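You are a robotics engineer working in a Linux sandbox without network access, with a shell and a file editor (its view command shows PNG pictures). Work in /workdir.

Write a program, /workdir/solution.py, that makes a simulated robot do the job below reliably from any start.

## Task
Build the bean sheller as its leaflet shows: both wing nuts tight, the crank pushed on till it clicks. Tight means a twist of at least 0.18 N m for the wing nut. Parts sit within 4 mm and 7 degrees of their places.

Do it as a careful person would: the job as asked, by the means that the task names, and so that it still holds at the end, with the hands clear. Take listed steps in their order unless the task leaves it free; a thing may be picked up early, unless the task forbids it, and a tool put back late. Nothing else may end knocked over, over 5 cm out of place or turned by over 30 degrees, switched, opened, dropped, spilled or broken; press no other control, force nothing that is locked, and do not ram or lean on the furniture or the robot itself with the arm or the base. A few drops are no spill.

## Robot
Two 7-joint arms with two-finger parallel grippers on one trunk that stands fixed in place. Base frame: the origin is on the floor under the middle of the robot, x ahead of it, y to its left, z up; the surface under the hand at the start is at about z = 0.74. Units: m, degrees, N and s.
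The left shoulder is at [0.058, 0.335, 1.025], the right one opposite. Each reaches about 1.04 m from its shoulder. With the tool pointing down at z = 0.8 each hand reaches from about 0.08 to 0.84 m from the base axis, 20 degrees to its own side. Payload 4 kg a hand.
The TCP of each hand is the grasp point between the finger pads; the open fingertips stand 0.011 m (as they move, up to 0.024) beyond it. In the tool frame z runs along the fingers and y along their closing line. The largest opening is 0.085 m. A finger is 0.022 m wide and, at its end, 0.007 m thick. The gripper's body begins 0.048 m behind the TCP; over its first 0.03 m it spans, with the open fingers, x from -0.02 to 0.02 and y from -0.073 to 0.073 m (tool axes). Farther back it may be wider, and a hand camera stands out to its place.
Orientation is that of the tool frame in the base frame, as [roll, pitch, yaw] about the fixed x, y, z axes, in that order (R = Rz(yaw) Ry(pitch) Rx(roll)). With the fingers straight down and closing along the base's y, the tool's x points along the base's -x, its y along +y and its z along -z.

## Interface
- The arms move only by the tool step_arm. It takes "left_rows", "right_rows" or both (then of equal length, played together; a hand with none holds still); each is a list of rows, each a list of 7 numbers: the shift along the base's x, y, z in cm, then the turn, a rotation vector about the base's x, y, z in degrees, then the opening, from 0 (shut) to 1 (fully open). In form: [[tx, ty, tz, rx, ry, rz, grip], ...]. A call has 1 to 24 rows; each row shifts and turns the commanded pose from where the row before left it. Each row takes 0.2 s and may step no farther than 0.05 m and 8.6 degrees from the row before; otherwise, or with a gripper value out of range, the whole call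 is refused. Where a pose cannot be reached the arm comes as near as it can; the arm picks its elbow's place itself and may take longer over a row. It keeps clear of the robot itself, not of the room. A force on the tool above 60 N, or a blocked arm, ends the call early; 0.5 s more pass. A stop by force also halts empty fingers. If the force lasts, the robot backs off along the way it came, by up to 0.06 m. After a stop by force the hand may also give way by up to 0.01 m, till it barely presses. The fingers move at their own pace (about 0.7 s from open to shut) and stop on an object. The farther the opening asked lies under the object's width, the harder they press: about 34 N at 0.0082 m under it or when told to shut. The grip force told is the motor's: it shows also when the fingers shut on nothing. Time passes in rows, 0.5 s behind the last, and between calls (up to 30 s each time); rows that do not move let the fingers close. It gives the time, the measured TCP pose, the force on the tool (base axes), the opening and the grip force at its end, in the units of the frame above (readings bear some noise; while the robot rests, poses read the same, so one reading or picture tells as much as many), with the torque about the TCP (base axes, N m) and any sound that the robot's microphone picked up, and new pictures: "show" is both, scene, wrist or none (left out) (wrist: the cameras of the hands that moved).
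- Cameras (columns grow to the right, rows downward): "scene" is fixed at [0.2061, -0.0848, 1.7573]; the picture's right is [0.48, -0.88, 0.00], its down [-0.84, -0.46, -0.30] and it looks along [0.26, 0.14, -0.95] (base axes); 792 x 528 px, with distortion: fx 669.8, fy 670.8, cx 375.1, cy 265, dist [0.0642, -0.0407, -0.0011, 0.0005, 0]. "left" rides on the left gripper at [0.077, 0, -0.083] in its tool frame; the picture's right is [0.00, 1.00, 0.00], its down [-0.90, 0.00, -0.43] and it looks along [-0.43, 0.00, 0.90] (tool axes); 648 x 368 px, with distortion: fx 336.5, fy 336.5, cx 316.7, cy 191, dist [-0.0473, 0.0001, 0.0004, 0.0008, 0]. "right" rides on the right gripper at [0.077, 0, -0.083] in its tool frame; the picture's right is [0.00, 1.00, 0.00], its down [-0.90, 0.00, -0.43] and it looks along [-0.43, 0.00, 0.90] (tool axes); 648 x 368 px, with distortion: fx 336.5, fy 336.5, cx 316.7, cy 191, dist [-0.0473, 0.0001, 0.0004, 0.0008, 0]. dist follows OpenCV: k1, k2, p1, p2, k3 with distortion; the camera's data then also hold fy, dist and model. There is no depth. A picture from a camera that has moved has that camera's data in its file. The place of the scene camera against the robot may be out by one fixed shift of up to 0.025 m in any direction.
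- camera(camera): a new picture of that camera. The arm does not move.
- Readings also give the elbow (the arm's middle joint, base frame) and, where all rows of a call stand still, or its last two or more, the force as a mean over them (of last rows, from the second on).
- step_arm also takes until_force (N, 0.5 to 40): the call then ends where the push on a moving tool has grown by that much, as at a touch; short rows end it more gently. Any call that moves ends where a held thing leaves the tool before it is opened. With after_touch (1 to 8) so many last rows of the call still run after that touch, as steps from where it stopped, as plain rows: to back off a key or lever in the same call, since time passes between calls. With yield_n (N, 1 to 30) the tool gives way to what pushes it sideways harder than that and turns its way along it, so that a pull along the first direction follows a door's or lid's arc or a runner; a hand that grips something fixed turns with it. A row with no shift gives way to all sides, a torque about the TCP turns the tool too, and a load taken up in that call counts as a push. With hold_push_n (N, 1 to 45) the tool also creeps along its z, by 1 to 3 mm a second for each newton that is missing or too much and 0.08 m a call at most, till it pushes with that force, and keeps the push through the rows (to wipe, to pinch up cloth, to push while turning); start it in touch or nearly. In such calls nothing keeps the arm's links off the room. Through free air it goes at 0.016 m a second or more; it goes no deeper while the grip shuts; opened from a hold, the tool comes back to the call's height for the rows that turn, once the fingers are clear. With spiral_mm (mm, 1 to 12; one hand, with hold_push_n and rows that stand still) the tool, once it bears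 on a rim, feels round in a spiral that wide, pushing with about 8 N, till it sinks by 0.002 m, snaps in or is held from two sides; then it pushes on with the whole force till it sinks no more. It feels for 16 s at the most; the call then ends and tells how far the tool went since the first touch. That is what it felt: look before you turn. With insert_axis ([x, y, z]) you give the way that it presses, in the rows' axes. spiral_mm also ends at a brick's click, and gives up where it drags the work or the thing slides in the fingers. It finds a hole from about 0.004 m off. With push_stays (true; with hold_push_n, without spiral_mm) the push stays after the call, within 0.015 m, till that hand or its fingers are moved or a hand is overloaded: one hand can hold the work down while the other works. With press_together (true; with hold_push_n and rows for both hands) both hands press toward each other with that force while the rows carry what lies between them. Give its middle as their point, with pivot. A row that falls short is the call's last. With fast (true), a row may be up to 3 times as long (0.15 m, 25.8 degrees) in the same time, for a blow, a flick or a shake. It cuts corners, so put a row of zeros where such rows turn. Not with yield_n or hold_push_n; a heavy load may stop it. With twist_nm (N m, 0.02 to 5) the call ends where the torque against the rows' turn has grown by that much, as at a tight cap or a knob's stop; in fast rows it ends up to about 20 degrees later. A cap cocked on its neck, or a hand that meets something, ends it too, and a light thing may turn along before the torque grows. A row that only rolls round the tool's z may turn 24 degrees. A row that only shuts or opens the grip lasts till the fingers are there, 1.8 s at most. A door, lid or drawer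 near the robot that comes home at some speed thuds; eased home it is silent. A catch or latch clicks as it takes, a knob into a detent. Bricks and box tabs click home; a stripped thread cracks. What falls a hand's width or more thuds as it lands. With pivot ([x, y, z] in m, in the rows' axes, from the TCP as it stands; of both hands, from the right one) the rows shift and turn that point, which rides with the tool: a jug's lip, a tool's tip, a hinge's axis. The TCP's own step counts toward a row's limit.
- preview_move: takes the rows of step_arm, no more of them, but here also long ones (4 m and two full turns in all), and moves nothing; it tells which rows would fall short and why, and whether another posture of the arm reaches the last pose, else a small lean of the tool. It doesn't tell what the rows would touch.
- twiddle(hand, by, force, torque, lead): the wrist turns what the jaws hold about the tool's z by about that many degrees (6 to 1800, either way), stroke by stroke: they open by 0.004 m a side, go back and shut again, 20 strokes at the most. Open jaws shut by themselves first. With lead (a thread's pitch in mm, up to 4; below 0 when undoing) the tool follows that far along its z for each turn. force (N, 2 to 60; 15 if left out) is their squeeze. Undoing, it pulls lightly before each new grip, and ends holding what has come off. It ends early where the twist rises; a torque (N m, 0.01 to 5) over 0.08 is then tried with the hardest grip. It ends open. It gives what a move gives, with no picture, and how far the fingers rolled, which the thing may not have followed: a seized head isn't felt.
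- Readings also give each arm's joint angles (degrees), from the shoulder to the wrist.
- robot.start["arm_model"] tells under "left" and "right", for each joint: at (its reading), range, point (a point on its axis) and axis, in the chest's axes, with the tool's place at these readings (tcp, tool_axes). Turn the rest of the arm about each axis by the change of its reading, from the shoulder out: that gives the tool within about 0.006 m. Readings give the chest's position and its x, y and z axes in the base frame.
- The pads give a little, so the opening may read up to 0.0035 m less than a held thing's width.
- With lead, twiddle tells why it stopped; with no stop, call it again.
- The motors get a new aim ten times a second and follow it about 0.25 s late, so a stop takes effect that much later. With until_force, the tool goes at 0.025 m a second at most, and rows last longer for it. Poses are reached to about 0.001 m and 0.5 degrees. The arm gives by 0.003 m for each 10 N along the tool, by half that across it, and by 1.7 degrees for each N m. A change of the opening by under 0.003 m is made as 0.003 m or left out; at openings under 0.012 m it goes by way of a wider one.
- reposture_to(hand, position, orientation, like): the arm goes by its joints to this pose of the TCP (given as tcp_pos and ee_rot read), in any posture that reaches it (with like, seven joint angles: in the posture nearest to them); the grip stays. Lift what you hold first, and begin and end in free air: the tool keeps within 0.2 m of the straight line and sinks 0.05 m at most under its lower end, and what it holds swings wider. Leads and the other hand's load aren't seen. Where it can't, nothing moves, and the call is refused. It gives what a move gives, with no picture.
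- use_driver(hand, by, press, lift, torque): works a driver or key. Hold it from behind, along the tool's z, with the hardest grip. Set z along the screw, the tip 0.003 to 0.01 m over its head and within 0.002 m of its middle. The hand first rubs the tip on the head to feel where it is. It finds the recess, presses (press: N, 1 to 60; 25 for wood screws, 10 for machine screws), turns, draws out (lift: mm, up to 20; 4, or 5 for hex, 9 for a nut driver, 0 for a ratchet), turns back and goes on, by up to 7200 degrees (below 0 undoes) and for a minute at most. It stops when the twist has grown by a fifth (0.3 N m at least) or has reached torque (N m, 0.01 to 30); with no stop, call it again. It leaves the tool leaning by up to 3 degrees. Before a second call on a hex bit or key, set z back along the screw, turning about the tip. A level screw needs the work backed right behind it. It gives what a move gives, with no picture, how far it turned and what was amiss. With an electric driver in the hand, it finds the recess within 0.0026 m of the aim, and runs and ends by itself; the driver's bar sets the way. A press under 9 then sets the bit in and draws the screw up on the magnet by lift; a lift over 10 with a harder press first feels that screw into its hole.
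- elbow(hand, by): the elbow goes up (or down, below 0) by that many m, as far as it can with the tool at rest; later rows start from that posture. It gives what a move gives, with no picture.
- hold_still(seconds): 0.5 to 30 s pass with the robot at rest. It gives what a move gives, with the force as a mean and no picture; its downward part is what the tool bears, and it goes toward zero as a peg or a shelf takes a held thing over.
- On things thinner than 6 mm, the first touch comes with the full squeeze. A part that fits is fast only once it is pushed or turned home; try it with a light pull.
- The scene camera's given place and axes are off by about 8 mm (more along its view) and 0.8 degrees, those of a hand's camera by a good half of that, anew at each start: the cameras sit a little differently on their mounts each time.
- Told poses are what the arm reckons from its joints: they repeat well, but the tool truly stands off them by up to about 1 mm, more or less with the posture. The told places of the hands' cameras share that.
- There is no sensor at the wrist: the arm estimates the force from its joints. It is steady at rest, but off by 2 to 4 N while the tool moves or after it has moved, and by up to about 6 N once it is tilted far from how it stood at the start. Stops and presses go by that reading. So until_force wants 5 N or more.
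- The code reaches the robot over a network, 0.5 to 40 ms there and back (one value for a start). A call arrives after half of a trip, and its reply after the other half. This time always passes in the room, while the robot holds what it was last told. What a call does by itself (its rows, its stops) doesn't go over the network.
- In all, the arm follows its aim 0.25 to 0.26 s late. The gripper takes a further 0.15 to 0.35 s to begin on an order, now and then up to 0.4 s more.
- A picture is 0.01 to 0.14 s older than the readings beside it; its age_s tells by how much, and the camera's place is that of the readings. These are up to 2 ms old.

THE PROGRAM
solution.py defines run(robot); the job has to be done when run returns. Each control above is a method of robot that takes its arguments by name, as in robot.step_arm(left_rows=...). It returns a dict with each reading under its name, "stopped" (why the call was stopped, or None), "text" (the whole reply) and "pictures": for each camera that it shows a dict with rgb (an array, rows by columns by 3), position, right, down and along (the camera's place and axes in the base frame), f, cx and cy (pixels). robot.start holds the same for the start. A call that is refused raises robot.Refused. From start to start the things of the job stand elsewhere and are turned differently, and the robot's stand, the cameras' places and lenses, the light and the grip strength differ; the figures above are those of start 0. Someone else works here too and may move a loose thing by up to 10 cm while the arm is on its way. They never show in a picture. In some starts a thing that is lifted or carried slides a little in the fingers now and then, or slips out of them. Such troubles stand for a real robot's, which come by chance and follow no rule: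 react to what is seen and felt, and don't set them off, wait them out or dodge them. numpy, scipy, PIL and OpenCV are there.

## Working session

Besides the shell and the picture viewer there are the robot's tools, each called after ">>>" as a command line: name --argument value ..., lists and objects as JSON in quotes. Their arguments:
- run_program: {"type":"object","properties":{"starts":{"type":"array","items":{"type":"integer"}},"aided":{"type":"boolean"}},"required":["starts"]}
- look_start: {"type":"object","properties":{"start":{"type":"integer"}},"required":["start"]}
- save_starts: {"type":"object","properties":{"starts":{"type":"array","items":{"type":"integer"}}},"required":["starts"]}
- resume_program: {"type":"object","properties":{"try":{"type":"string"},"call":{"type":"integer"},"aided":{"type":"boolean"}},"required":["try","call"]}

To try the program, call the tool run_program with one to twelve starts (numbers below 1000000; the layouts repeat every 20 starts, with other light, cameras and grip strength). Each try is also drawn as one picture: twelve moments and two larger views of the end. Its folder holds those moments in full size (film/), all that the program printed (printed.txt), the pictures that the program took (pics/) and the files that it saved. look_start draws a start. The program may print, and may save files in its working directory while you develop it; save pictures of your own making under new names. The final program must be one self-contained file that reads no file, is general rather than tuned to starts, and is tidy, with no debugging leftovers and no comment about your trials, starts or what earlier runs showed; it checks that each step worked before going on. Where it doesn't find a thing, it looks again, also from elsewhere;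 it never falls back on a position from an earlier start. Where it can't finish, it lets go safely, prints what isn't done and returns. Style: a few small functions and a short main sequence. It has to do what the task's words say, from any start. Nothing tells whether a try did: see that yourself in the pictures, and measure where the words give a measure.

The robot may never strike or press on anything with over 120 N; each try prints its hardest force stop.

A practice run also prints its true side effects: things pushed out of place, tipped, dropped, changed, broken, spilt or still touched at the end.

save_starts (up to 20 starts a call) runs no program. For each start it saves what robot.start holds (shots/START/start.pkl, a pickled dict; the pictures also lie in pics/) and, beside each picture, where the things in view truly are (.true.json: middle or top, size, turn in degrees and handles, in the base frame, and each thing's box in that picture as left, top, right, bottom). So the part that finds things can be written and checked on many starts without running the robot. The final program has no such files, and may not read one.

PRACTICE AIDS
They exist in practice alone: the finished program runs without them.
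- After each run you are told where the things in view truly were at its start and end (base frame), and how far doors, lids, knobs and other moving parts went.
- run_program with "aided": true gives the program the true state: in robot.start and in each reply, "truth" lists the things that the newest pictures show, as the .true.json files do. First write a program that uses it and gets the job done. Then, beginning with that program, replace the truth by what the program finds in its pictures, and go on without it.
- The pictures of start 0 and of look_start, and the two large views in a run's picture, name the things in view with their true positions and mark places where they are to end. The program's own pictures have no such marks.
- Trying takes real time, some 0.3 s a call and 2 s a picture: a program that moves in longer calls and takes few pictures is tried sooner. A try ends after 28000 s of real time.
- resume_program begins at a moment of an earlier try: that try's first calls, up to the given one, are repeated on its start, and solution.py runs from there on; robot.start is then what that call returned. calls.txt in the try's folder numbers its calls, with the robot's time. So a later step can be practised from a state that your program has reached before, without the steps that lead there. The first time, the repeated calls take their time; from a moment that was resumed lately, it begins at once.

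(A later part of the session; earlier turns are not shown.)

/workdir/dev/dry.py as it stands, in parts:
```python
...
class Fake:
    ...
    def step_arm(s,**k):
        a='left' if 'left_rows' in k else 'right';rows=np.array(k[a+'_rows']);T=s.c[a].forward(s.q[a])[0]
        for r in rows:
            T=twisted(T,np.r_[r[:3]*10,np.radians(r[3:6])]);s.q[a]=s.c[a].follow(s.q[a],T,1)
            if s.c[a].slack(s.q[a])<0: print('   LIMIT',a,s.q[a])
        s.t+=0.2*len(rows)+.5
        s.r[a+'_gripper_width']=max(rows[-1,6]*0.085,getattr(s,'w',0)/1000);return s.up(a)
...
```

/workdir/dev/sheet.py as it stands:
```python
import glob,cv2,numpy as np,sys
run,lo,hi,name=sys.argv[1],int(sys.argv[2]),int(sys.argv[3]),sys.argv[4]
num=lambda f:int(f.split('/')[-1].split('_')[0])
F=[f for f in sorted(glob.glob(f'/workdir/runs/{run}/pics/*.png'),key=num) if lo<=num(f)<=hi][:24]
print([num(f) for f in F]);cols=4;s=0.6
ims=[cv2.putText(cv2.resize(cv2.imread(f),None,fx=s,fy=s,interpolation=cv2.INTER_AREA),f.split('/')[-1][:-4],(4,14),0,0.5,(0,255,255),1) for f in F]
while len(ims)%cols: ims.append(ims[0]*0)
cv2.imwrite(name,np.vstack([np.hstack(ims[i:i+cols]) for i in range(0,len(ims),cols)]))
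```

```bash
cd /workdir/dev; cat src/35_find.py; sed -n 1,160p src/20_models.py
```

```text
# ---------------------------------------------------------------- finding parts

def smooth(image, sigma):
    for _ in range(2):
        image = cv2.blur(image, (1 + 2 * round(1.2 * sigma),) * 2)
    return image


def mat_depth(points):
    """How far inside the mat's rim the points lie, along x and along y."""
    return np.minimum(points[..., :2] - (MAT_X[0], MAT_Y[0]), (MAT_X[1], MAT_Y[1]) - points[..., :2])


def upright(up):
    """The least turn that takes this direction to the vertical."""
    return turn(np.cross(up, Z) + 1e-9 * X, np.degrees(np.arccos(np.clip(up[2], -1, 1))))


def resting(kind, R, point, level):
    """The pose with the middle of the tinted pieces over the point and the lowest corner on the level."""
    return pose(np.r_[(point - R @ kind.patch.centre)[:2], level - (kind.shape.corners @ R[2]).min()], R)


def resting_poses(kind, point):
    """Each way that the part may lie near the point: flat (with its levels) or leaning on the mat's rim."""
    depth, reach = mat_depth(point), min(kind.shape.radius, 30)
    levels = [TABLE] * int(depth.min() < reach) + sorted({MAT, MAT + kind.perch}) * int(depth.min() > -reach)
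    levels += [0] * int(BASE.distance(np.r_[point[:2], -1][None])[0] < 0)
    rim = np.eye(3)[depth.argmin()] * np.sign(point[depth.argmin()])
    leans = [turn(np.cross(Z, rim), np.degrees(np.arctan(9 / kind.shape.radius)))] * int(abs(depth.min()) < 0.8 * kind.shape.radius)
    for up in kind.rests:
        period = kind.period(up)
        for yaw in np.linspace(0, period, round(period / np.clip(280 / kind.shape.radius, 5, 15)), endpoint=False):
            R = turn(Z, yaw) @ upright(up)
            yield resting(kind, R, point, 0), levels, False
            yield from ((resting(kind, lean @ R, point, 0), [TABLE + 1], True) for lean in leans)


@cache
def attitudes(kind):
    """Rotations spread evenly over all the ways that the part could be turned."""
    heights, angles, ups = np.linspace(-0.99, 0.99, 120), np.arange(120) * np.pi * (1 + 5 ** 0.5), []
    for up in np.c_[np.sqrt(1 - heights ** 2)[:, None] * np.c_[np.cos(angles), np.sin(angles)], heights]:
        if all(A[:3, :3] @ up @ other < 0.975 for other in ups for A in kind.alike):
            ups.append(up)
    return [turn(Z, yaw) @ upright(up) for up in ups for yaw in range(0, 360, 15)]


Sighting = namedtuple("Sighting", "score T agreement")
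NOTHING = Sighting(0, None, 0)


def likeliest(sightings):
    return max(sightings, key=lambda sighting: sighting.score, default=NOTHING)


SEEN, PLAINLY_SEEN, BEYOND_DOUBT = 0.125, 0.2, 0.27
WOBBLES = [cv2.Rodrigues(np.radians(by))[0] for by in grid(range(-16, 17, 8), range(-16, 17, 8), (-8, 0, 8))]
NEARBY = grid(range(-12, 13, 3), range(-12, 13, 3), range(-8, 25, 4))
FLAT, LEANING, ANYHOW = spread((10, 10, 0.5), (0.7, 0.7, 20)), spread((10, 10, 3), (8, 8, 20)), spread(10, 15)


class Search:
    """Looks for one kind of part in some views, leaving out what known things cover."""

    def __init__(self, kind, views, known):
        self.kind, self.views, self.known, self.maps = kind, views, known, {}
        self.free = [1 - cv2.dilate(view.outline(known + view.blockers), np.ones((3, 3), np.uint8)) for view in views]
        for free in self.free:
            free[[0, -1]] = 0
        self.tint = [packed(unpacked(view.tints[kind.tint]) * free) for view, free in zip(views, self.free)]

    def edges(self, k, sigma):
        if (k, sigma) not in self.maps:
            layers = (smooth(unpacked(layer), sigma) * (1 + sigma / 2) - 0.08 for layer in self.views[k].edge_maps)
            self.maps[k, sigma] = np.array([packed(layer * self.free[k]) for layer in layers])
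        return self.maps[k, sigma]

    def seeds(self, middle, reach):
        """Points within reach of the middle that have the part's tint in all views, the likeliest first."""
        kind, size = self.kind, np.prod(self.kind.patch.high - self.kind.patch.low) ** (1 / 3)
        heights = {round(apply(resting(kind, upright(up), X, level), kind.patch.centre)[2] / 10) * 10
                   for up in kind.rests for level in (TABLE, MAT + kind.perch)}
        cells = grid(*(np.arange(-r, r + 1, 5.0) + m for m, r in zip(middle, reach)), sorted(heights))
        votes, seen = np.zeros(len(cells)), np.full(len(cells), 0.7)
        for view, tint, free in zip(self.views, self.tint, self.free):
            pixels = view.project(cells)
            inside = view.covers(pixels)
            x, y = pixels[inside].astype(int).T
            blur = 0.25 * size * view.K[0, 0] / (view.camera[2, 3] + 40)
            free = np.float32(free * view.outline([(BOARD, pose())]))
            tinted, edges = np.maximum(unpacked(tint), 0), unpacked(view.edge_maps.max(0))
            core, halo, weight, edgy = (smooth(image, blur * k)[y, x] for image, k in ((tinted * free, 1), (tinted, 3), (free, 1), (edges, 2)))
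            votes[inside] += np.sqrt(np.maximum(core - 0.8 * halo, 0) * np.clip(edgy / 0.1, 0, 1))
            seen[inside] += weight * 0.8 + 0.2
        votes /= seen
        while votes.max() > 0.2:
            seed = peak = cells[votes.argmax()]
            for _ in range(3):
                near = np.linalg.norm(cells - seed, axis=1) < kind.patch.radius
                seed = np.average(cells[near], axis=0, weights=votes[near] ** 4)
            votes[np.linalg.norm((cells - peak)[:, :2], axis=1) < 0.7 * size + 8] = 0
            yield seed

    def best_views(self, point, count=4):
        """The indices of the views that show the point most freely and closely."""
        near = point + grid((-1, 0, 1), (-1, 0, 1), (0,)) * 0.6 * self.kind.patch.radius
        worth = [view.gather(packed(free), np.zeros(9), near, np.zeros((1, 3))).mean() ** 2 / np.linalg.norm(view.camera[:3, 3] - point)
                 for view, free in zip(self.views, self.free)]
        return [k for k in np.argsort(worth)[::-1][:count] if worth[k] > 0.15 * max(worth)]

    def evidence(self, T, chosen, shifts=np.zeros((1, 3)), most=400, blur=0):
        """For each shift of T, the sums of the edges' and the tint's evidence; and the most that either could be."""
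        sums, full, centre = np.zeros((2, len(shifts))), np.full(2, 1e-6), apply(T, self.kind.patch.centre)
        for k in chosen:
            view = self.views[k]
            scale = view.K[0, 0] / np.linalg.norm(view.camera[:3, 3] - centre)
            points, tangents = view.edge_points(self.kind.shape, T, crude=True)
            step = 1 + len(points) // most
            directions = np.abs(view.across(points[::step], tangents[::step])[1] @ DIRECTIONS.T).argmax(1)
            edges = self.edges(k, round(blur * 336 / (view.camera[2, 3] + 40)))
            sums[0] += view.gather(edges, directions, points[::step], shifts).sum(0) * step * self.kind.shape.spacing * scale
            stride = max(2, round(scale * self.kind.patch.radius / (0.4 * np.sqrt(most))))
            inside = view.on_level(np.argwhere(view.outline([(self.kind.patch, T)])[::stride, ::stride])[:, ::-1] * stride, centre[2])
            sums[1] += view.gather(self.tint[k], np.zeros(len(inside)), inside, shifts).sum(0) * stride ** 2 / scale / 16
            full += len(points) * self.kind.shape.spacing * scale, len(inside) * stride ** 2 / scale / 16
        return sums, full

    def settle(self, T, chosen, prior, reaches=(6, 4, 3, 3, 2, 2)):
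        """The part as fitted from T on, with its score and how well the edges, and a little the tint, agree with it."""
        T = fit(self.kind.shape, T, [self.views[k] for k in chosen], self.known, reaches, prior)[0]
        sums, full = self.evidence(T, chosen)
        return Sighting(sums.sum() * (1 if prior is FLAT else 0.95), T, sums[:, 0] / full @ (1, 0.05))

    def place(self, seed, reach=None):
        """The likeliest sighting of the part at rest near the seed."""
        kind, chosen = self.kind, self.best_views(seed)
        span = np.arange(-1, 1.01, 1 / 7) * (reach or np.clip(0.5 * kind.shape.radius, 10, 24))
        trials = []
        for T, levels, leaning in resting_poses(kind, seed):
            shifts = grid(levels, span, span)[:, ::-1]
            scores = self.evidence(T, chosen[:3], shifts, 120, 0.3 * (span[1] - span[0]))[0].sum(0)
            trials += [(row.max(), shifted(T, moves[row.argmax()]), leaning)
                       for row, moves in zip(np.split(scores, len(levels)), np.split(shifts, len(levels)))]
        best = likeliest(self.settle(T, chosen, LEANING if leaning else FLAT) for _, T, leaning in sorted(trials, key=lambda trial: -trial[0])[:8])
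        return likeliest([best, self.settle(best.T, chosen, ANYHOW)])

    def sift(self, poses, shifts, chosen, blur):
        """The likeliest sighting that comes of these poses and their shifts."""
        scores = np.array([self.evidence(T, chosen[:3], shifts, 120, blur)[0].sum(0) for T in poses])
        return likeliest(self.settle(shifted(poses[k], shifts[scores[k].argmax()]), chosen, ANYHOW, (4 + 2 * blur, 6, 4, 3, 3, 2, 2))
                         for k in np.argsort(-scores.max(1))[:14])

    def place_anyhow(self, seed):
        """Like place, for a part that has fallen on other things; nothing unless it is plain to see."""
        kind, chosen = self.kind, self.best_views(seed)
        span = np.arange(-1, 1.01, 1 / 4) * np.clip(0.35 * kind.shape.radius, 10, 24)
        best = self.sift([resting(kind, R, seed, 0) for R in attitudes(kind)], grid(span, span, (TABLE, MAT, -2, 10)), chosen, span[-1] / 8)
        centre, ends = apply(best.T, kind.shape.centre), half_turns((X, kind.shape.centre))
        wobbles = [pose(centre, R) @ pose(-centre) @ best.T @ end for R in WOBBLES for end in ends]
        best = likeliest([best, self.sift(wobbles, NEARBY, chosen, 1.5)])
        whole = any(self.views[k].shows(kind.shape, best.T, []) for k in chosen)
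        return best if whole and best.agreement > PLAINLY_SEEN else NOTHING

    def confirm(self, T):
        """The sighting of the part at T, unless it clearly lies otherwise there."""
        best, centre = self.settle(T, range(len(self.views)), FLAT), apply(T, self.kind.patch.centre)
        if self.best_views(centre):
            for rival, margin in ((self.place(centre, 8), 0.04), (self.place_anyhow(centre), 0.1)):
                best = rival if rival.score > best.score + margin * abs(best.score) else best
        return best

    def find(self, anyhow):
        """Like place, or if need be and allowed like place_anyhow, for anywhere on the table."""
        best, seeds = NOTHING, list(itertools.islice(filter(self.best_views, self.seeds((30, 0), (280, 540))), 14))
        for method, count, enough in [(self.place, 14, PLAINLY_SEEN), (self.place_anyhow, 4 * anyhow, BEYOND_DOUBT)]:
            for seed in seeds[:count]:
                if best.agreement < enough and (sighting := method(seed)).agreement > SEEN:
                    best = likeliest([best, sighting])
        return best


def find_leaflet(views):
    """The leaflet's pose and the share of its edges that the views bear out."""
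    def best_fit(starts):
        return max((fit(SHEET, T, views, prior=spread((10, 10, 0.3), (0.1, 1, 5))) for T in starts), key=lambda result: result[1])

    search, peaks = Search(LEAFLET, views, [(BASE, pose())]), []
    trials = [pose((170, 20, TABLE), turn(Z, yaw)) for yaw in range(-14, 15, 2)]
    shifts = grid(np.arange(-120, 121, 4), np.arange(-51, 52, 3), [0])[:, (1, 0, 2)]
    scores = np.array([search.evidence(T, range(len(views)), shifts, 150, 1.5)[0].T @ (1, 0.2) for T in trials])
    for _ in range(8):
        k, i = np.unravel_index(scores.argmax(), scores.shape)
        peaks.append(shifted(trials[k], shifts[i]))
        scores[:, np.abs(shifts[:, 1] - shifts[i, 1]) < 9] = -np.inf
    rough = best_fit(shifted(T, X * x) for T in peaks for x in (0, -8))[0]
    return best_fit(shifted(rough, by) for by in grid((-8, -4, 0), (-5, 0, 5), [0]))


# ---------------------------------------------------------------- the bench, the hand and the parts
# The bench's frame has its origin on top of the sheller's base, midway between the side frames.

BOTH = (-1, 1)
FIRST_GUESS = (530, 0, 766)
TABLE, MAT = -26, -14
MAT_X, MAT_Y = (-214, 123), (-403, 432.5)
STUDS = [(20, 62), (-20, -62)]
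STUD_TOP, THREAD_TOP, PLATE_TOP = 139.5, 132.5, 126


def rounded(u0, u1, v0, v1, radius):
    corners = [(u1 - radius, v1 - radius), (u0 + radius, v1 - radius), (u0 + radius, v0 + radius), (u1 - radius, v0 + radius)]
    return [(u + radius * np.cos(a), v + radius * np.sin(a))
            for k, (u, v) in enumerate(corners) for a in np.radians(90 * k + np.arange(11.25, 90, 22.5))]


BASE = Shape([Prism(rounded(-74.3, 101, MAT, 0, 2), 1, -82.7, 122.9), Prism(rounded(-83.9, 124.1, MAT, 0, 2), 0, -73.1, 99.8),
              *(rod(2.7, 2, 0, STUD_TOP, at) for at in STUDS), *(rod(2.5, 2, 0, 12.7, (-x, y)) for x, y in STUDS),
              *fence(22.7, 11, 3.8, 0, 11.7, (0, 103.8)), *fence(28, 46, 3.8, 0, 5.6, (66, 0)),
              *fence(7.7, 7.7, 3.9, 0, 17.7, (-51.9, 0))], spacing=2.5)
BOARD = Shape([box(-254, 530, -700, 700, TABLE - 40, TABLE), box(*MAT_X, *MAT_Y, TABLE, MAT)], spacing=4)
STANDS = Shape([*(box(x + s * 4.7, x + s * 10.3, y - 4, y + 4, MAT, 8) for x in (-25, -95) for y in (233, 357) for s in BOTH),
                *(box(-200, -140, y - 4, y + 4, MAT, -6) for y in (255, 335)),
                *(box(x - 3, x + 3, y - 3, y + 3, MAT, -2) for x in (50, 90) for y in (190, 250)),
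                *fence(22.7, 10.7, 4, MAT, -5, (70, 317)), *fence(7.6, 7.6, 4, MAT, 3, (70, 395))])
ROOM = Shape([box(-900, 600, -900, -700, -700, 1200), box(-900, 130, -700, -630, 390, 430),
              box(530, 700, -900, 900, -700, 1200), box(460, 530, -500, 900, 390, 430)], spacing=40)
SHEET = Shape([Prism([(0, 0), (1, 0), (140.5, 262), (139.5, 262)], 1, -210, 210), box(1, 185, -210, 210, 0, 1)], spacing=6)
EASEL = Shape([Prism([(0, 0), (9, 0), (148, 263), (139, 263)], 1, -210, 210), box(0, 185, -210, 210, -8, 1)], spacing=4)
PRINT = Shape(SHEET.pieces[:1])
HALO = Shape([box(-120, 120, -120, 120, -150, 0)], spacing=40)
SHELLER = Shape([box(-32, 32, -100, 116, 0, 146), box(-85, 101, -85, 125, MAT, 70)])
UNSEEN = Shape([box(-250, 260, -480, 480, TABLE, STUD_TOP)], spacing=100)

DOWN = np.diag([-1.0, 1, -1])
WIDEST = 85
CAMERA = pose((77, 0, -83), turn(Y, -25.52) @ np.array([Y, -X, Z]).T)
HAND = Shape([Prism([(-25, -48), (25, -48), (43, -80), (43, -102), (-43, -102), (-43, -80)], 0, -20, 20), rod(39, 2, -215, -98),
              Prism([(87, -81), (98, -105), (75, -116), (63, -92)], 1, -13, 13), box(35, 70, -7, 7, -126, -102),
              box(-56, -31, -17, 17, -121, -82), box(35, 79, -47, 47, -170, -134)], spacing=2.5)


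def tip_reach(opening):
    """How far the fingertips stand beyond the TCP."""
    return np.sqrt(57.15 ** 2 - (37.6 - (WIDEST - opening) / 2) ** 2) - 32.3


@cache
def pads(opening):
    tip = tip_reach(opening)
    outline = [(-10.85, tip - 37.2), (10.85, tip - 37.2), (10.85, tip - 3), (7.85, tip), (-7.85, tip), (-10.85, tip - 3)]
    return Shape([Prism(outline, 1, *sorted((s * opening / 2, s * (opening / 2 + 6.7)))) for s in BOTH], spacing=1)


OPEN_PADS = Shape(pads(WIDEST).pieces, [(*(np.array([10.85, s * 43.95, z]) for z in (-26, 8)), X, X, False) for s in BOTH], 1)


@cache
def fingers(opening):
    tip, y = tip_reach(opening), opening / 2
    links = [(y + 1, tip - 38), (y + 14, tip - 38), (y + 33, tip - 45), (63 + y / 4, -68), (63 + y / 4, -92), (7, -82)]
    return Shape([*pads(opening).pieces, *(box(-7.5, 7.5, s * (y + 7), s * (y + 13.5), tip - 40, tip - 6) for s in BOTH),
                  *(Prism([(s * u, v) for u, v in links], 0, -18, 18) for s in BOTH)], spacing=1.2)


def bearing(height, groove_below, groove_above, *more):
    return Shape([box(-4.5, 4.5, -12, 12, groove_below, height - groove_above), *more,
                  *(box(s * 4.5, s * 10.1, -12, 12, 0, height) for s in BOTH),
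                  *(box(s * 10.1, s * 13.9, t * 8.8, t * 12, 0, height) for s in BOTH for t in BOTH)], spacing=1.2)


def roller(shaft_end):
    return Shape([rod(15, 1, -32, 32), rod(4, 1, shaft_end, 102), rod(16.2, 1, 92, 100),
                  *(rod(6.8, 1, s * 45.5, s * 49) for s in BOTH)], spacing=2)


def bores(radius, height, centres):
    return [edge for at in centres for edge in hole(radius, 2, 0, -1, at) + hole(radius, 2, height, 1, at)]


def half_turns(*axes):
    turns = [pose()]
    for axis, centre in axes:
        turns += [pose(centre) @ pose(R=turn(axis, 180)) @ pose(-np.array(centre)) @ T for T in turns]
    return turns


class Kind:
    """A sort of part.

    tint, tinted: its colour and the pieces that have it.   rests: which way may be up when it lies loose.
    grips: (point, closing axis, width, cost).   flips, round_about: the turns that leave it as it is.
    perch: how high above the mat its stand holds it.   fall: how far above its seat it may be let go.
    squashed: its shape between the fingers, if it is soft.
    """

    def __init__(self, name, shape, tint, rests, grips, flips=(pose(),), round_about=None, tinted=slice(None), perch=0, fall=0,
                 squashed=None):
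        self.held = squashed or shape
        self.name, self.shape, self.tint, self.rests, self.grips = name, shape, tint, unit(np.array(rests, float)), grips
        self.flips, self.round_about, self.patch, self.perch, self.fall = flips, round_about, Shape(shape.pieces[tinted]), perch, fall
        rolls = [pose()] if round_about is None else [pose(R=turn(round_about, a)) for a in range(0, 360, 30)]
        self.alike = [flip @ roll for flip in flips for roll in rolls]

    def period(self, up):
        """The least turn about this direction that leaves the part as it is."""
        return 360 / sum(T[:3, :3] @ up @ up > 0.99 for T in self.alike)


HALF_TURN = half_turns((Z, (0, 0, 0)))
FRAME = Kind("side frame",
             Shape([*(box(s * 11, s * 30, -8, 8, *z) for z in ((117, 118), (0, 117)) for s in BOTH), box(-11, 11, -8, 8, 0, 40)],
                   bores(3.6, 118, [(-20, 0), (20, 0)]), 2), "steel", [Z],
             [((0, 0, 100), X, 60, 0), ((0, 0, 60), X, 60, 2), ((0, 4, 75), X, 60, 3), ((20, 0, 90), Y, 16, 6), ((15, 0, 25), Y, 16, 6)],
             HALF_TURN, tinted=slice(2))
BRASS = Kind("brass bearing", bearing(16, 0, 4), "yellow", [Z, -Z, X, Y],
             [((0, 0, 10), Y, 24, 0), ((0, 0, 8), X, 28, 6), ((0, 0, 8), Z, 16, 6), ((0, 0, 16), Y, 24, 9), ((0, 0, 16), X, 28, 10),
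              ((0, 0, 2), Y, 24, 6)], HALF_TURN, fall=36)
WHITE = Kind("white bearing", bearing(31, 4, 4), "white", [Z, X, Y],
             [((0, 0, 27), Y, 24, 0), ((0, 0, 18), Y, 24, 1), ((0, 0, 15.5), X, 28, 6), ((0, 0, 15.5), Z, 31, 6)],
             half_turns((Z, (0, 0, 0)), (X, (0, 0, 15.5))), fall=24)
BLACK = Kind("black bearing", bearing(13, 4, 0, rod(2.7, 2, 13, 24)), "black", [Z, X, Y, X - Z, 1.2 * Y - Z],
             [((0, 0, 11), Y, 24, 0), ((0, 0, 7), X, 28, 6), *(((0, 0, 24), turn(Z, a) @ X, 5.4, 9) for a in range(0, 180, 45))],
             HALF_TURN, fall=15)
BUFFER = Kind("red buffer", Shape([rod(8.2, 2, 0, 16)], bores(3.5, 16, [(0, 0)]), 1.2), "red", [Z, X],
              [((0, 0, 16), X, 16, 0), ((0, 0, 8), X, 16, 1)], half_turns((X, (0, 0, 8))), Z, fall=6,
              squashed=Shape([Prism(circle(1) * (6.9, 7.9), 2, 0, 16)], bores(3.4, 16, [(0, 0)]), 1.2))
ROLLER_GRIPS = [((0, y, 0), X, width, cost) for y, width, cost in ((6, 30, 0), (20, 30, 3), (-15, 30, 4), (63, 8, 5), (-63, 8, 7))]
BLACK_ROLLER, WHITE_ROLLER = (Kind(f"{tint} roller", roller(end), tint, [Z], ROLLER_GRIPS, round_about=Y, tinted=slice(1), perch=4)
                              for tint, end in (("black", -78), ("white", -100)))
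PAN = Kind("pod pan", Shape([box(-23.6, 23.6, -41.6, 41.6, 0, 1), *(box(s * 25.8, s * 27, -41, 41, 2, 26) for s in BOTH),
                             *(box(-23, 23, s * 43.8, s * 45, 2, 26) for s in BOTH)], spacing=2), "steel", [Z],
           [((0, 0, 14), X, 54, 0), ((25.5, 0, 14), X, 3, 1), ((0, 43.5, 14), Y, 3, 3)], HALF_TURN)
CHUTE = Kind("feed chute", Shape([box(-25, 33.5, -28, 28, 53, 55.5), box(-25, -22.5, -25.5, 25.5, 55.5, 62),
                                  *(box(-25, 33.5, s * 25.5, s * 28, 55.5, 69) for s in BOTH), box(-7, 7, -7, 7, 0, 53)], spacing=2),
             "yellow", [Z, -Z, *(axis * s + 0.4 * Z for axis in (X, Y) for s in BOTH)],
             [((0, 0, 62), Y, 56, 0), ((-10, 0, 62), Y, 56, 1), *(((4.25, s * 24, 57), X, 58.5, 3) for s in BOTH),
              ((0, 0, 20), X, 14, 4), ((0, 0, 20), Y, 14, 4)], tinted=slice(4))
PLATE = Kind("top plate", Shape([box(-28, 28, -74, 74, 0, 8)], bores(3.75, 8, STUDS), 2), "green", [Z], [((0, 0, 6), X, 56, 0)], HALF_TURN,
             perch=9)
WING = [(6, 1), (16.8, 7.2), (17.6, 19.2), (11, 19.2), (6, 9.2)]
NUT = Kind("wing nut", Shape([rod(7.4, 2, 0, 9.6), *(Prism(np.multiply(WING, (s, 1)), 1, -1.6, 1.6) for s in BOTH)], bores(3.4, 9.6, [(0, 0)]), 1),
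           "steel", [Y, Y - 0.3 * X, Y + 0.3 * X, Y - 0.6 * Z, Z],
           [((0, 0, 15), X, 35.3, 0), ((0, 0, 8), X, 34.6, 2.5), ((0, 0, 9.4), Z, 19, 8)], HALF_TURN, fall=3)
GUARD = Kind("gear guard", Shape([box(-21.7, 21.7, -9.8, 9.8, 0, 12), box(-21.7, 21.7, 6.7, 9.8, 12, 110.8),
                                  box(-21.7, 21.7, -15.8, 6.7, 108.7, 110.8),
                                  *(box(s * 19.6, s * 21.7, -15.8, 6.7, 40.3, 108.7) for s in BOTH)], spacing=2),
             "red", [Z, X, -X, Y, -Y], [((0, -2, 98), X, 44, 0), *(((s * 14, -3, 103), Y, 26, 6) for s in BOTH)])
CRANK = Kind("crank", Shape([rod(9.7, 1, -21.8, 0), box(-54.5, 0, -21.6, -15.8, -6.3, 6.3), rod(9.9, 1, -58.5, -21.6, (-50, 0))],
                            hole(4.5, 1, 0, 1)), "green", [Z, -Z], [], tinted=slice(2))
KIT = [PLATE, GUARD, CHUTE, CRANK, WHITE_ROLLER, BLACK_ROLLER, PAN, FRAME, FRAME, BUFFER, BUFFER, BRASS, BRASS, BLACK, BLACK, WHITE, WHITE, NUT, NUT]
LOOKS = {kind: [kind] for kind in KIT} | {FRAME: [FRAME, Kind("fallen frame", FRAME.shape, "steel", [Y, X], [], HALF_TURN)]}
LEAFLET = Kind("leaflet", SHEET, "steel", [Z], [])
```

```bash
cd /workdir; cp -r runs/043_start200 runs/043_start206 keep/ 2>/dev/null; cat > solution.py <<'E'
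import numpy as np
def run(robot):
    print(robot.start["text"])
    print(robot.start["arm_model"]["left"]["range"] if "arm_model" in robot.start else None)
    g=46/85
    print(robot.preview_move(left_rows=[[0,0,7/3,0,0,0,g]]*3)["text"])
    r=robot.step_arm(left_rows=[[0,0,7/3,0,0,0,g]]*3+[[0,0,0,0,0,0,g]]);print(r["text"],r["stopped"])
    r=robot.step_arm(left_rows=[[0,0,1,0,0,0,g]]+[[0,0,0,0,0,0,g]]);print(r["text"],r["stopped"])
E
cd dev; python3 sheet.py 043_start200 585 690 /tmp/a.png
```

```text
[598, 600, 605, 618, 621, 623, 625, 627, 629, 633, 636, 646, 650, 657, 661, 666, 668, 671, 674, 676, 678, 680, 682, 684]
```

View /tmp/a.png

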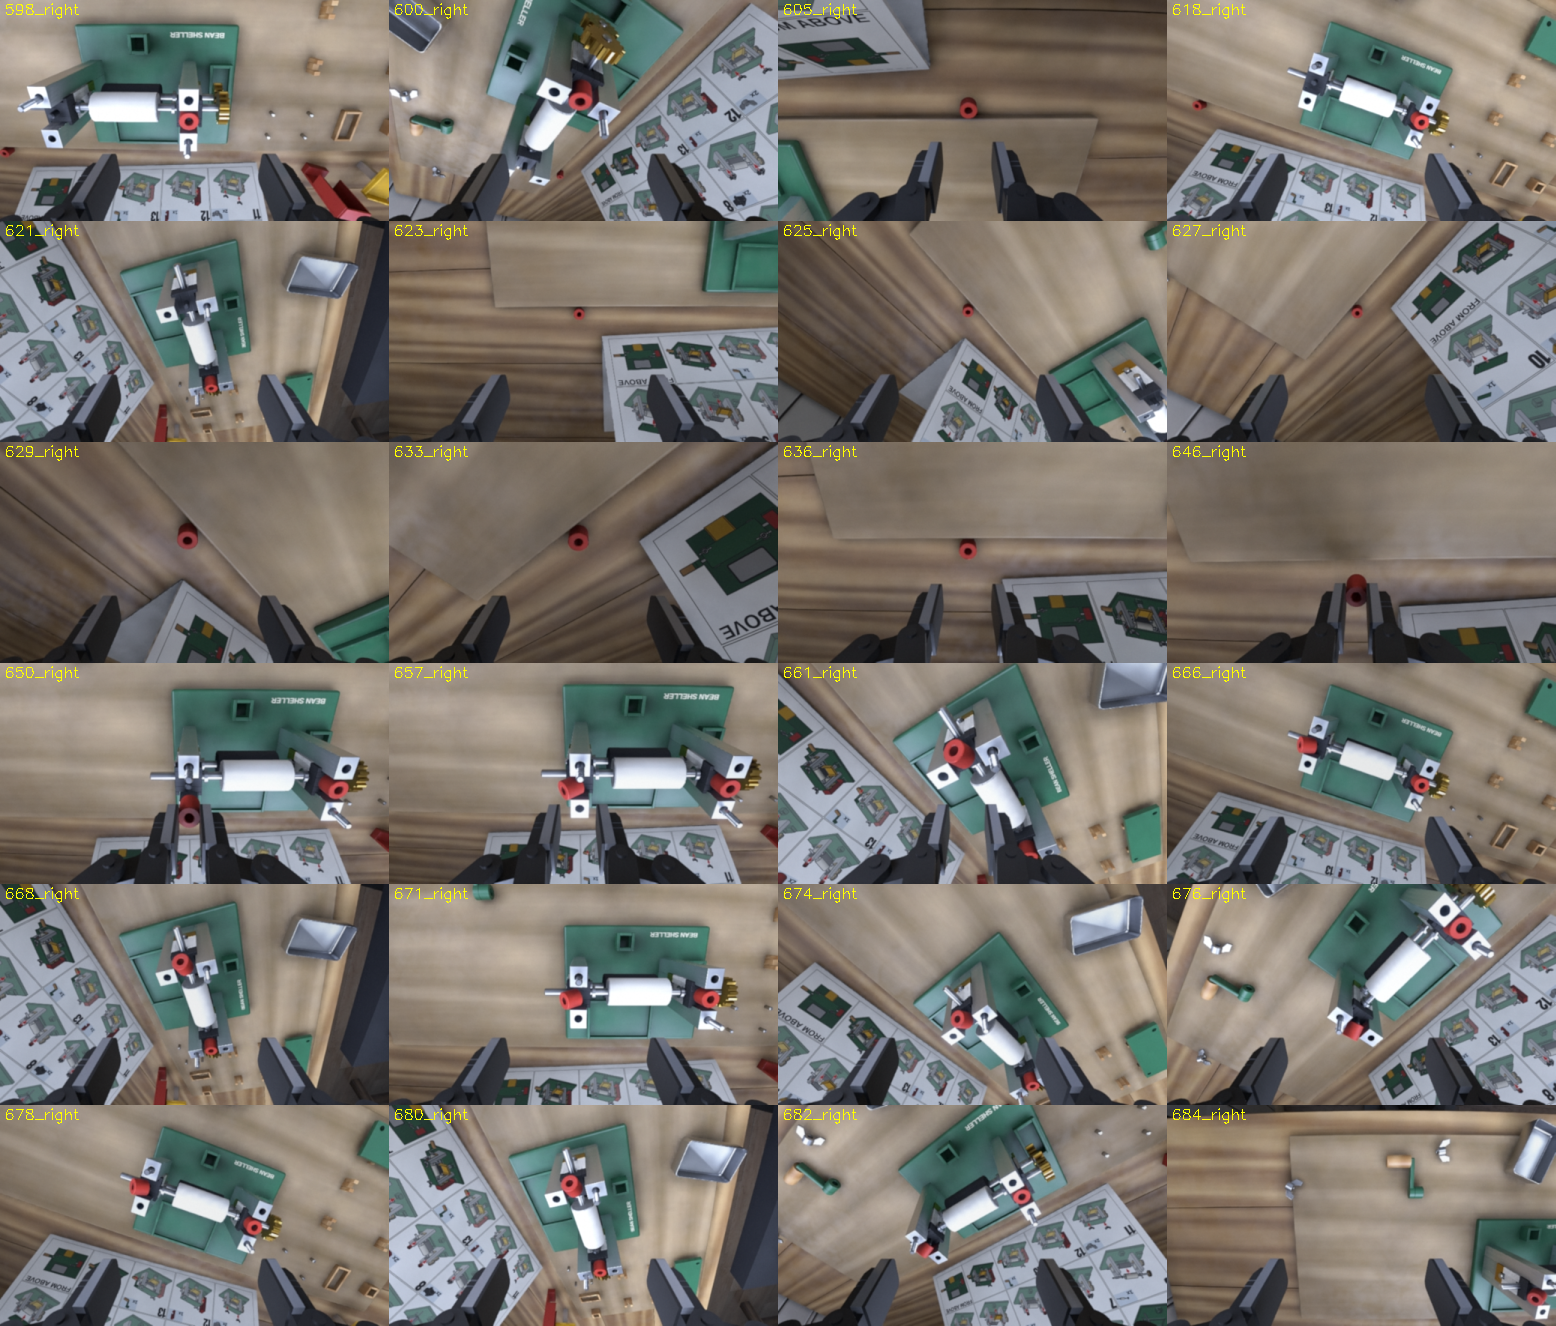

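>>> resume_program --try "043_start206" --call 891

```text
start 206: the program ran to its end; ended at 2134 s after 3 calls; force stops 0; side effects: none; picture: runs/044_start206/film.png
truly, at the start (base frame, m): side frame middle [0.673, 0.23, 0.811], turned -90.0 degrees; brass bearing middle [0.656, -0.074, 0.76], turned 163.0 degrees; white bearing middle [0.677, -0.137, 0.767], turned 71.0 degrees; black bearing middle [0.769, -0.186, 0.752], turned 107.0 degrees; red buffer middle [0.638, -0.293, 0.76], turned -90.0 degrees; side frame middle [0.673, 0.29, 0.811], turned -90.0 degrees; brass bearing middle [0.69, -0.252, 0.76], turned -179.0 degrees; white bearing middle [0.767, -0.29, 0.755], turned 36.0 degrees; black bearing middle [0.748, -0.234, 0.752], turned -85.0 degrees; red buffer middle [0.625, -0.13, 0.76], turned -8.0 degrees; black roller middle [0.577, 0.347, 0.772], turned 0.0 degrees; white roller middle [0.507, 0.336, 0.772], turned 0.0 degrees; feed chute middle [0.77, 0.419, 0.774], turned -145.0 degrees; gear guard middle [0.764, 0.318, 0.795], turned -110.0 degrees; top plate middle [0.433, 0.335, 0.765], turned -90.0 degrees; pod pan middle [0.403, 0.135, 0.765], turned -1.0 degrees
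truly, at the end (base frame, m): side frame middle [0.603, 0.103, 0.825], turned -90.0 degrees; brass bearing middle [0.604, -0.023, 0.814], turned 90.0 degrees; white bearing middle [0.604, -0.022, 0.837], turned -90.0 degrees; black bearing middle [0.604, 0.103, 0.865], turned 90.0 degrees; red buffer middle [0.605, 0.104, 0.875], turned -61.0 degrees; side frame middle [0.604, -0.022, 0.825], turned 90.0 degrees; brass bearing middle [0.603, 0.104, 0.814], turned -90.0 degrees; white bearing middle [0.604, 0.103, 0.837], turned 90.0 degrees; black bearing middle [0.605, -0.022, 0.865], turned 90.0 degrees; red buffer middle [0.605, -0.022, 0.877], turned -176.0 degrees; black roller middle [0.604, 0.051, 0.822], turned 0.0 degrees; white roller middle [0.604, 0.04, 0.853], turned 0.0 degrees; feed chute middle [0.555, 0.04, 0.8], turned -90.0 degrees; gear guard middle [0.764, 0.318, 0.795], turned -110.0 degrees; top plate middle [0.604, 0.039, 0.889], turned 90.0 degrees; pod pan middle [0.67, 0.039, 0.779], turned 90.0 degrees
_pos: [0.3301, -0.3699, 1.0795]
right_ee_rot: [-179.8, 0.0, -159.7]
right_ft_force: [0.3, 0.2, -0.8]
right_mean force: [0.27, 0.1, -0.78]
right_wrist_torque: [0.05, -0.12, 0.08]
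right_gripper_width: 0.0516
right_grip_force: 0.0
right_joint angles: [-8.5, -5.1, -0.1, 105.1, 0.2, 79.8, -151.3]
right_elbow: [0.0219, -0.3299, 1.4442]
left joints allow a turn about the tool's z of: [0.0, -350.0]
chest position: [0.0, 0.0001, 1.0247]
chest axes: [[1.0, 0.0, 0.0], [0.0, 1.0, 0.0], [0.0, 0.0, 1.0]]
[[-175.0, 175.0], [-126.0, 126.0], [-175.0, 175.0], [2.0, 145.0], [-175.0, 175.0], [-117.0, 117.0], [-175.0, 175.0]]
left hand would fall short: row 2, 3 (row 2: joint 6, 7 at its end (1 is at the shoulder); short by 0.024 m and 0.0 degrees; another posture of the arm reaches the last pose)
time_s: 2132.8
left_tcp_pos: [0.6203, 0.1052, 0.9496]
left_ee_rot: [-179.4, 0.6, 126.7]
left_ft_force: [0.4, 1.0, -1.5]
left_wrist_torque: [-0.04, 0.21, 0.03]
left_gripper_width: 0.0456
left_grip_force: 0.0
left_joint angles: [0.5, 79.7, -116.9, 56.1, 95.8, 117.3, 175.5]
left_elbow: [0.473, 0.341, 1.1062]
left hand out of reach, approached as far as the arm can: row 2 (row 2: joint 6, 7 at its end (1 is at the shoulder); short by 0.024 m and 0.0 degrees)
right_tcp_pos: [0.3301, -0.3699, 1.0795]
right_ee_rot: [-179.8, 0.0, -159.7]
right_ft_force: [0.2, 0.2, -1.1]
right_wrist_torque: [0.07, -0.13, 0.04]
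right_gripper_width: 0.0516
right_grip_force: 0.0
right_joint angles: [-8.5, -5.1, -0.1, 105.1, 0.2, 79.8, -151.3]
right_elbow: [0.0219, -0.3299, 1.4442]
left joints allow a turn about the tool's z of: [0.0, -350.0]
chest position: [0.0, 0.0001, 1.0247]
chest axes: [[1.0, 0.0, 0.0], [0.0, 1.0, 0.0], [0.0, 0.0, 1.0]] None
time_s: 2133.9
left_tcp_pos: [0.6185, 0.1053, 0.9596]
left_ee_rot: [-179.5, 0.6, 126.7]
left_ft_force: [0.2, 0.7, -0.7]
left_wrist_torque: [0.01, 0.15, -0.07]
left_gripper_width: 0.0456
left_grip_force: 0.1
left_joint angles: [0.7, 78.6, -116.8, 55.5, 95.2, 117.8, 175.6]
left_elbow: [0.471, 0.3401, 1.114]
right_tcp_pos: [0.3301, -0.3699, 1.0795]
right_ee_rot: [-179.8, 0.0, -159.7]
right_ft_force: [0.2, 0.0, -1.1]
right_wrist_torque: [0.09, -0.12, 0.04]
right_gripper_width: 0.0516
right_grip_force: 0.0
right_joint angles: [-8.5, -5.1, -0.1, 105.1, 0.2, 79.8, -151.3]
right_elbow: [0.0219, -0.3299, 1.4442]
left joints allow a turn about the tool's z of: [0.0, -350.0]
chest position: [0.0, 0.0001, 1.0247]
chest axes: [[1.0, 0.0, 0.0], [0.0, 1.0, 0.0], [0.0, 0.0, 1.0]] None
```

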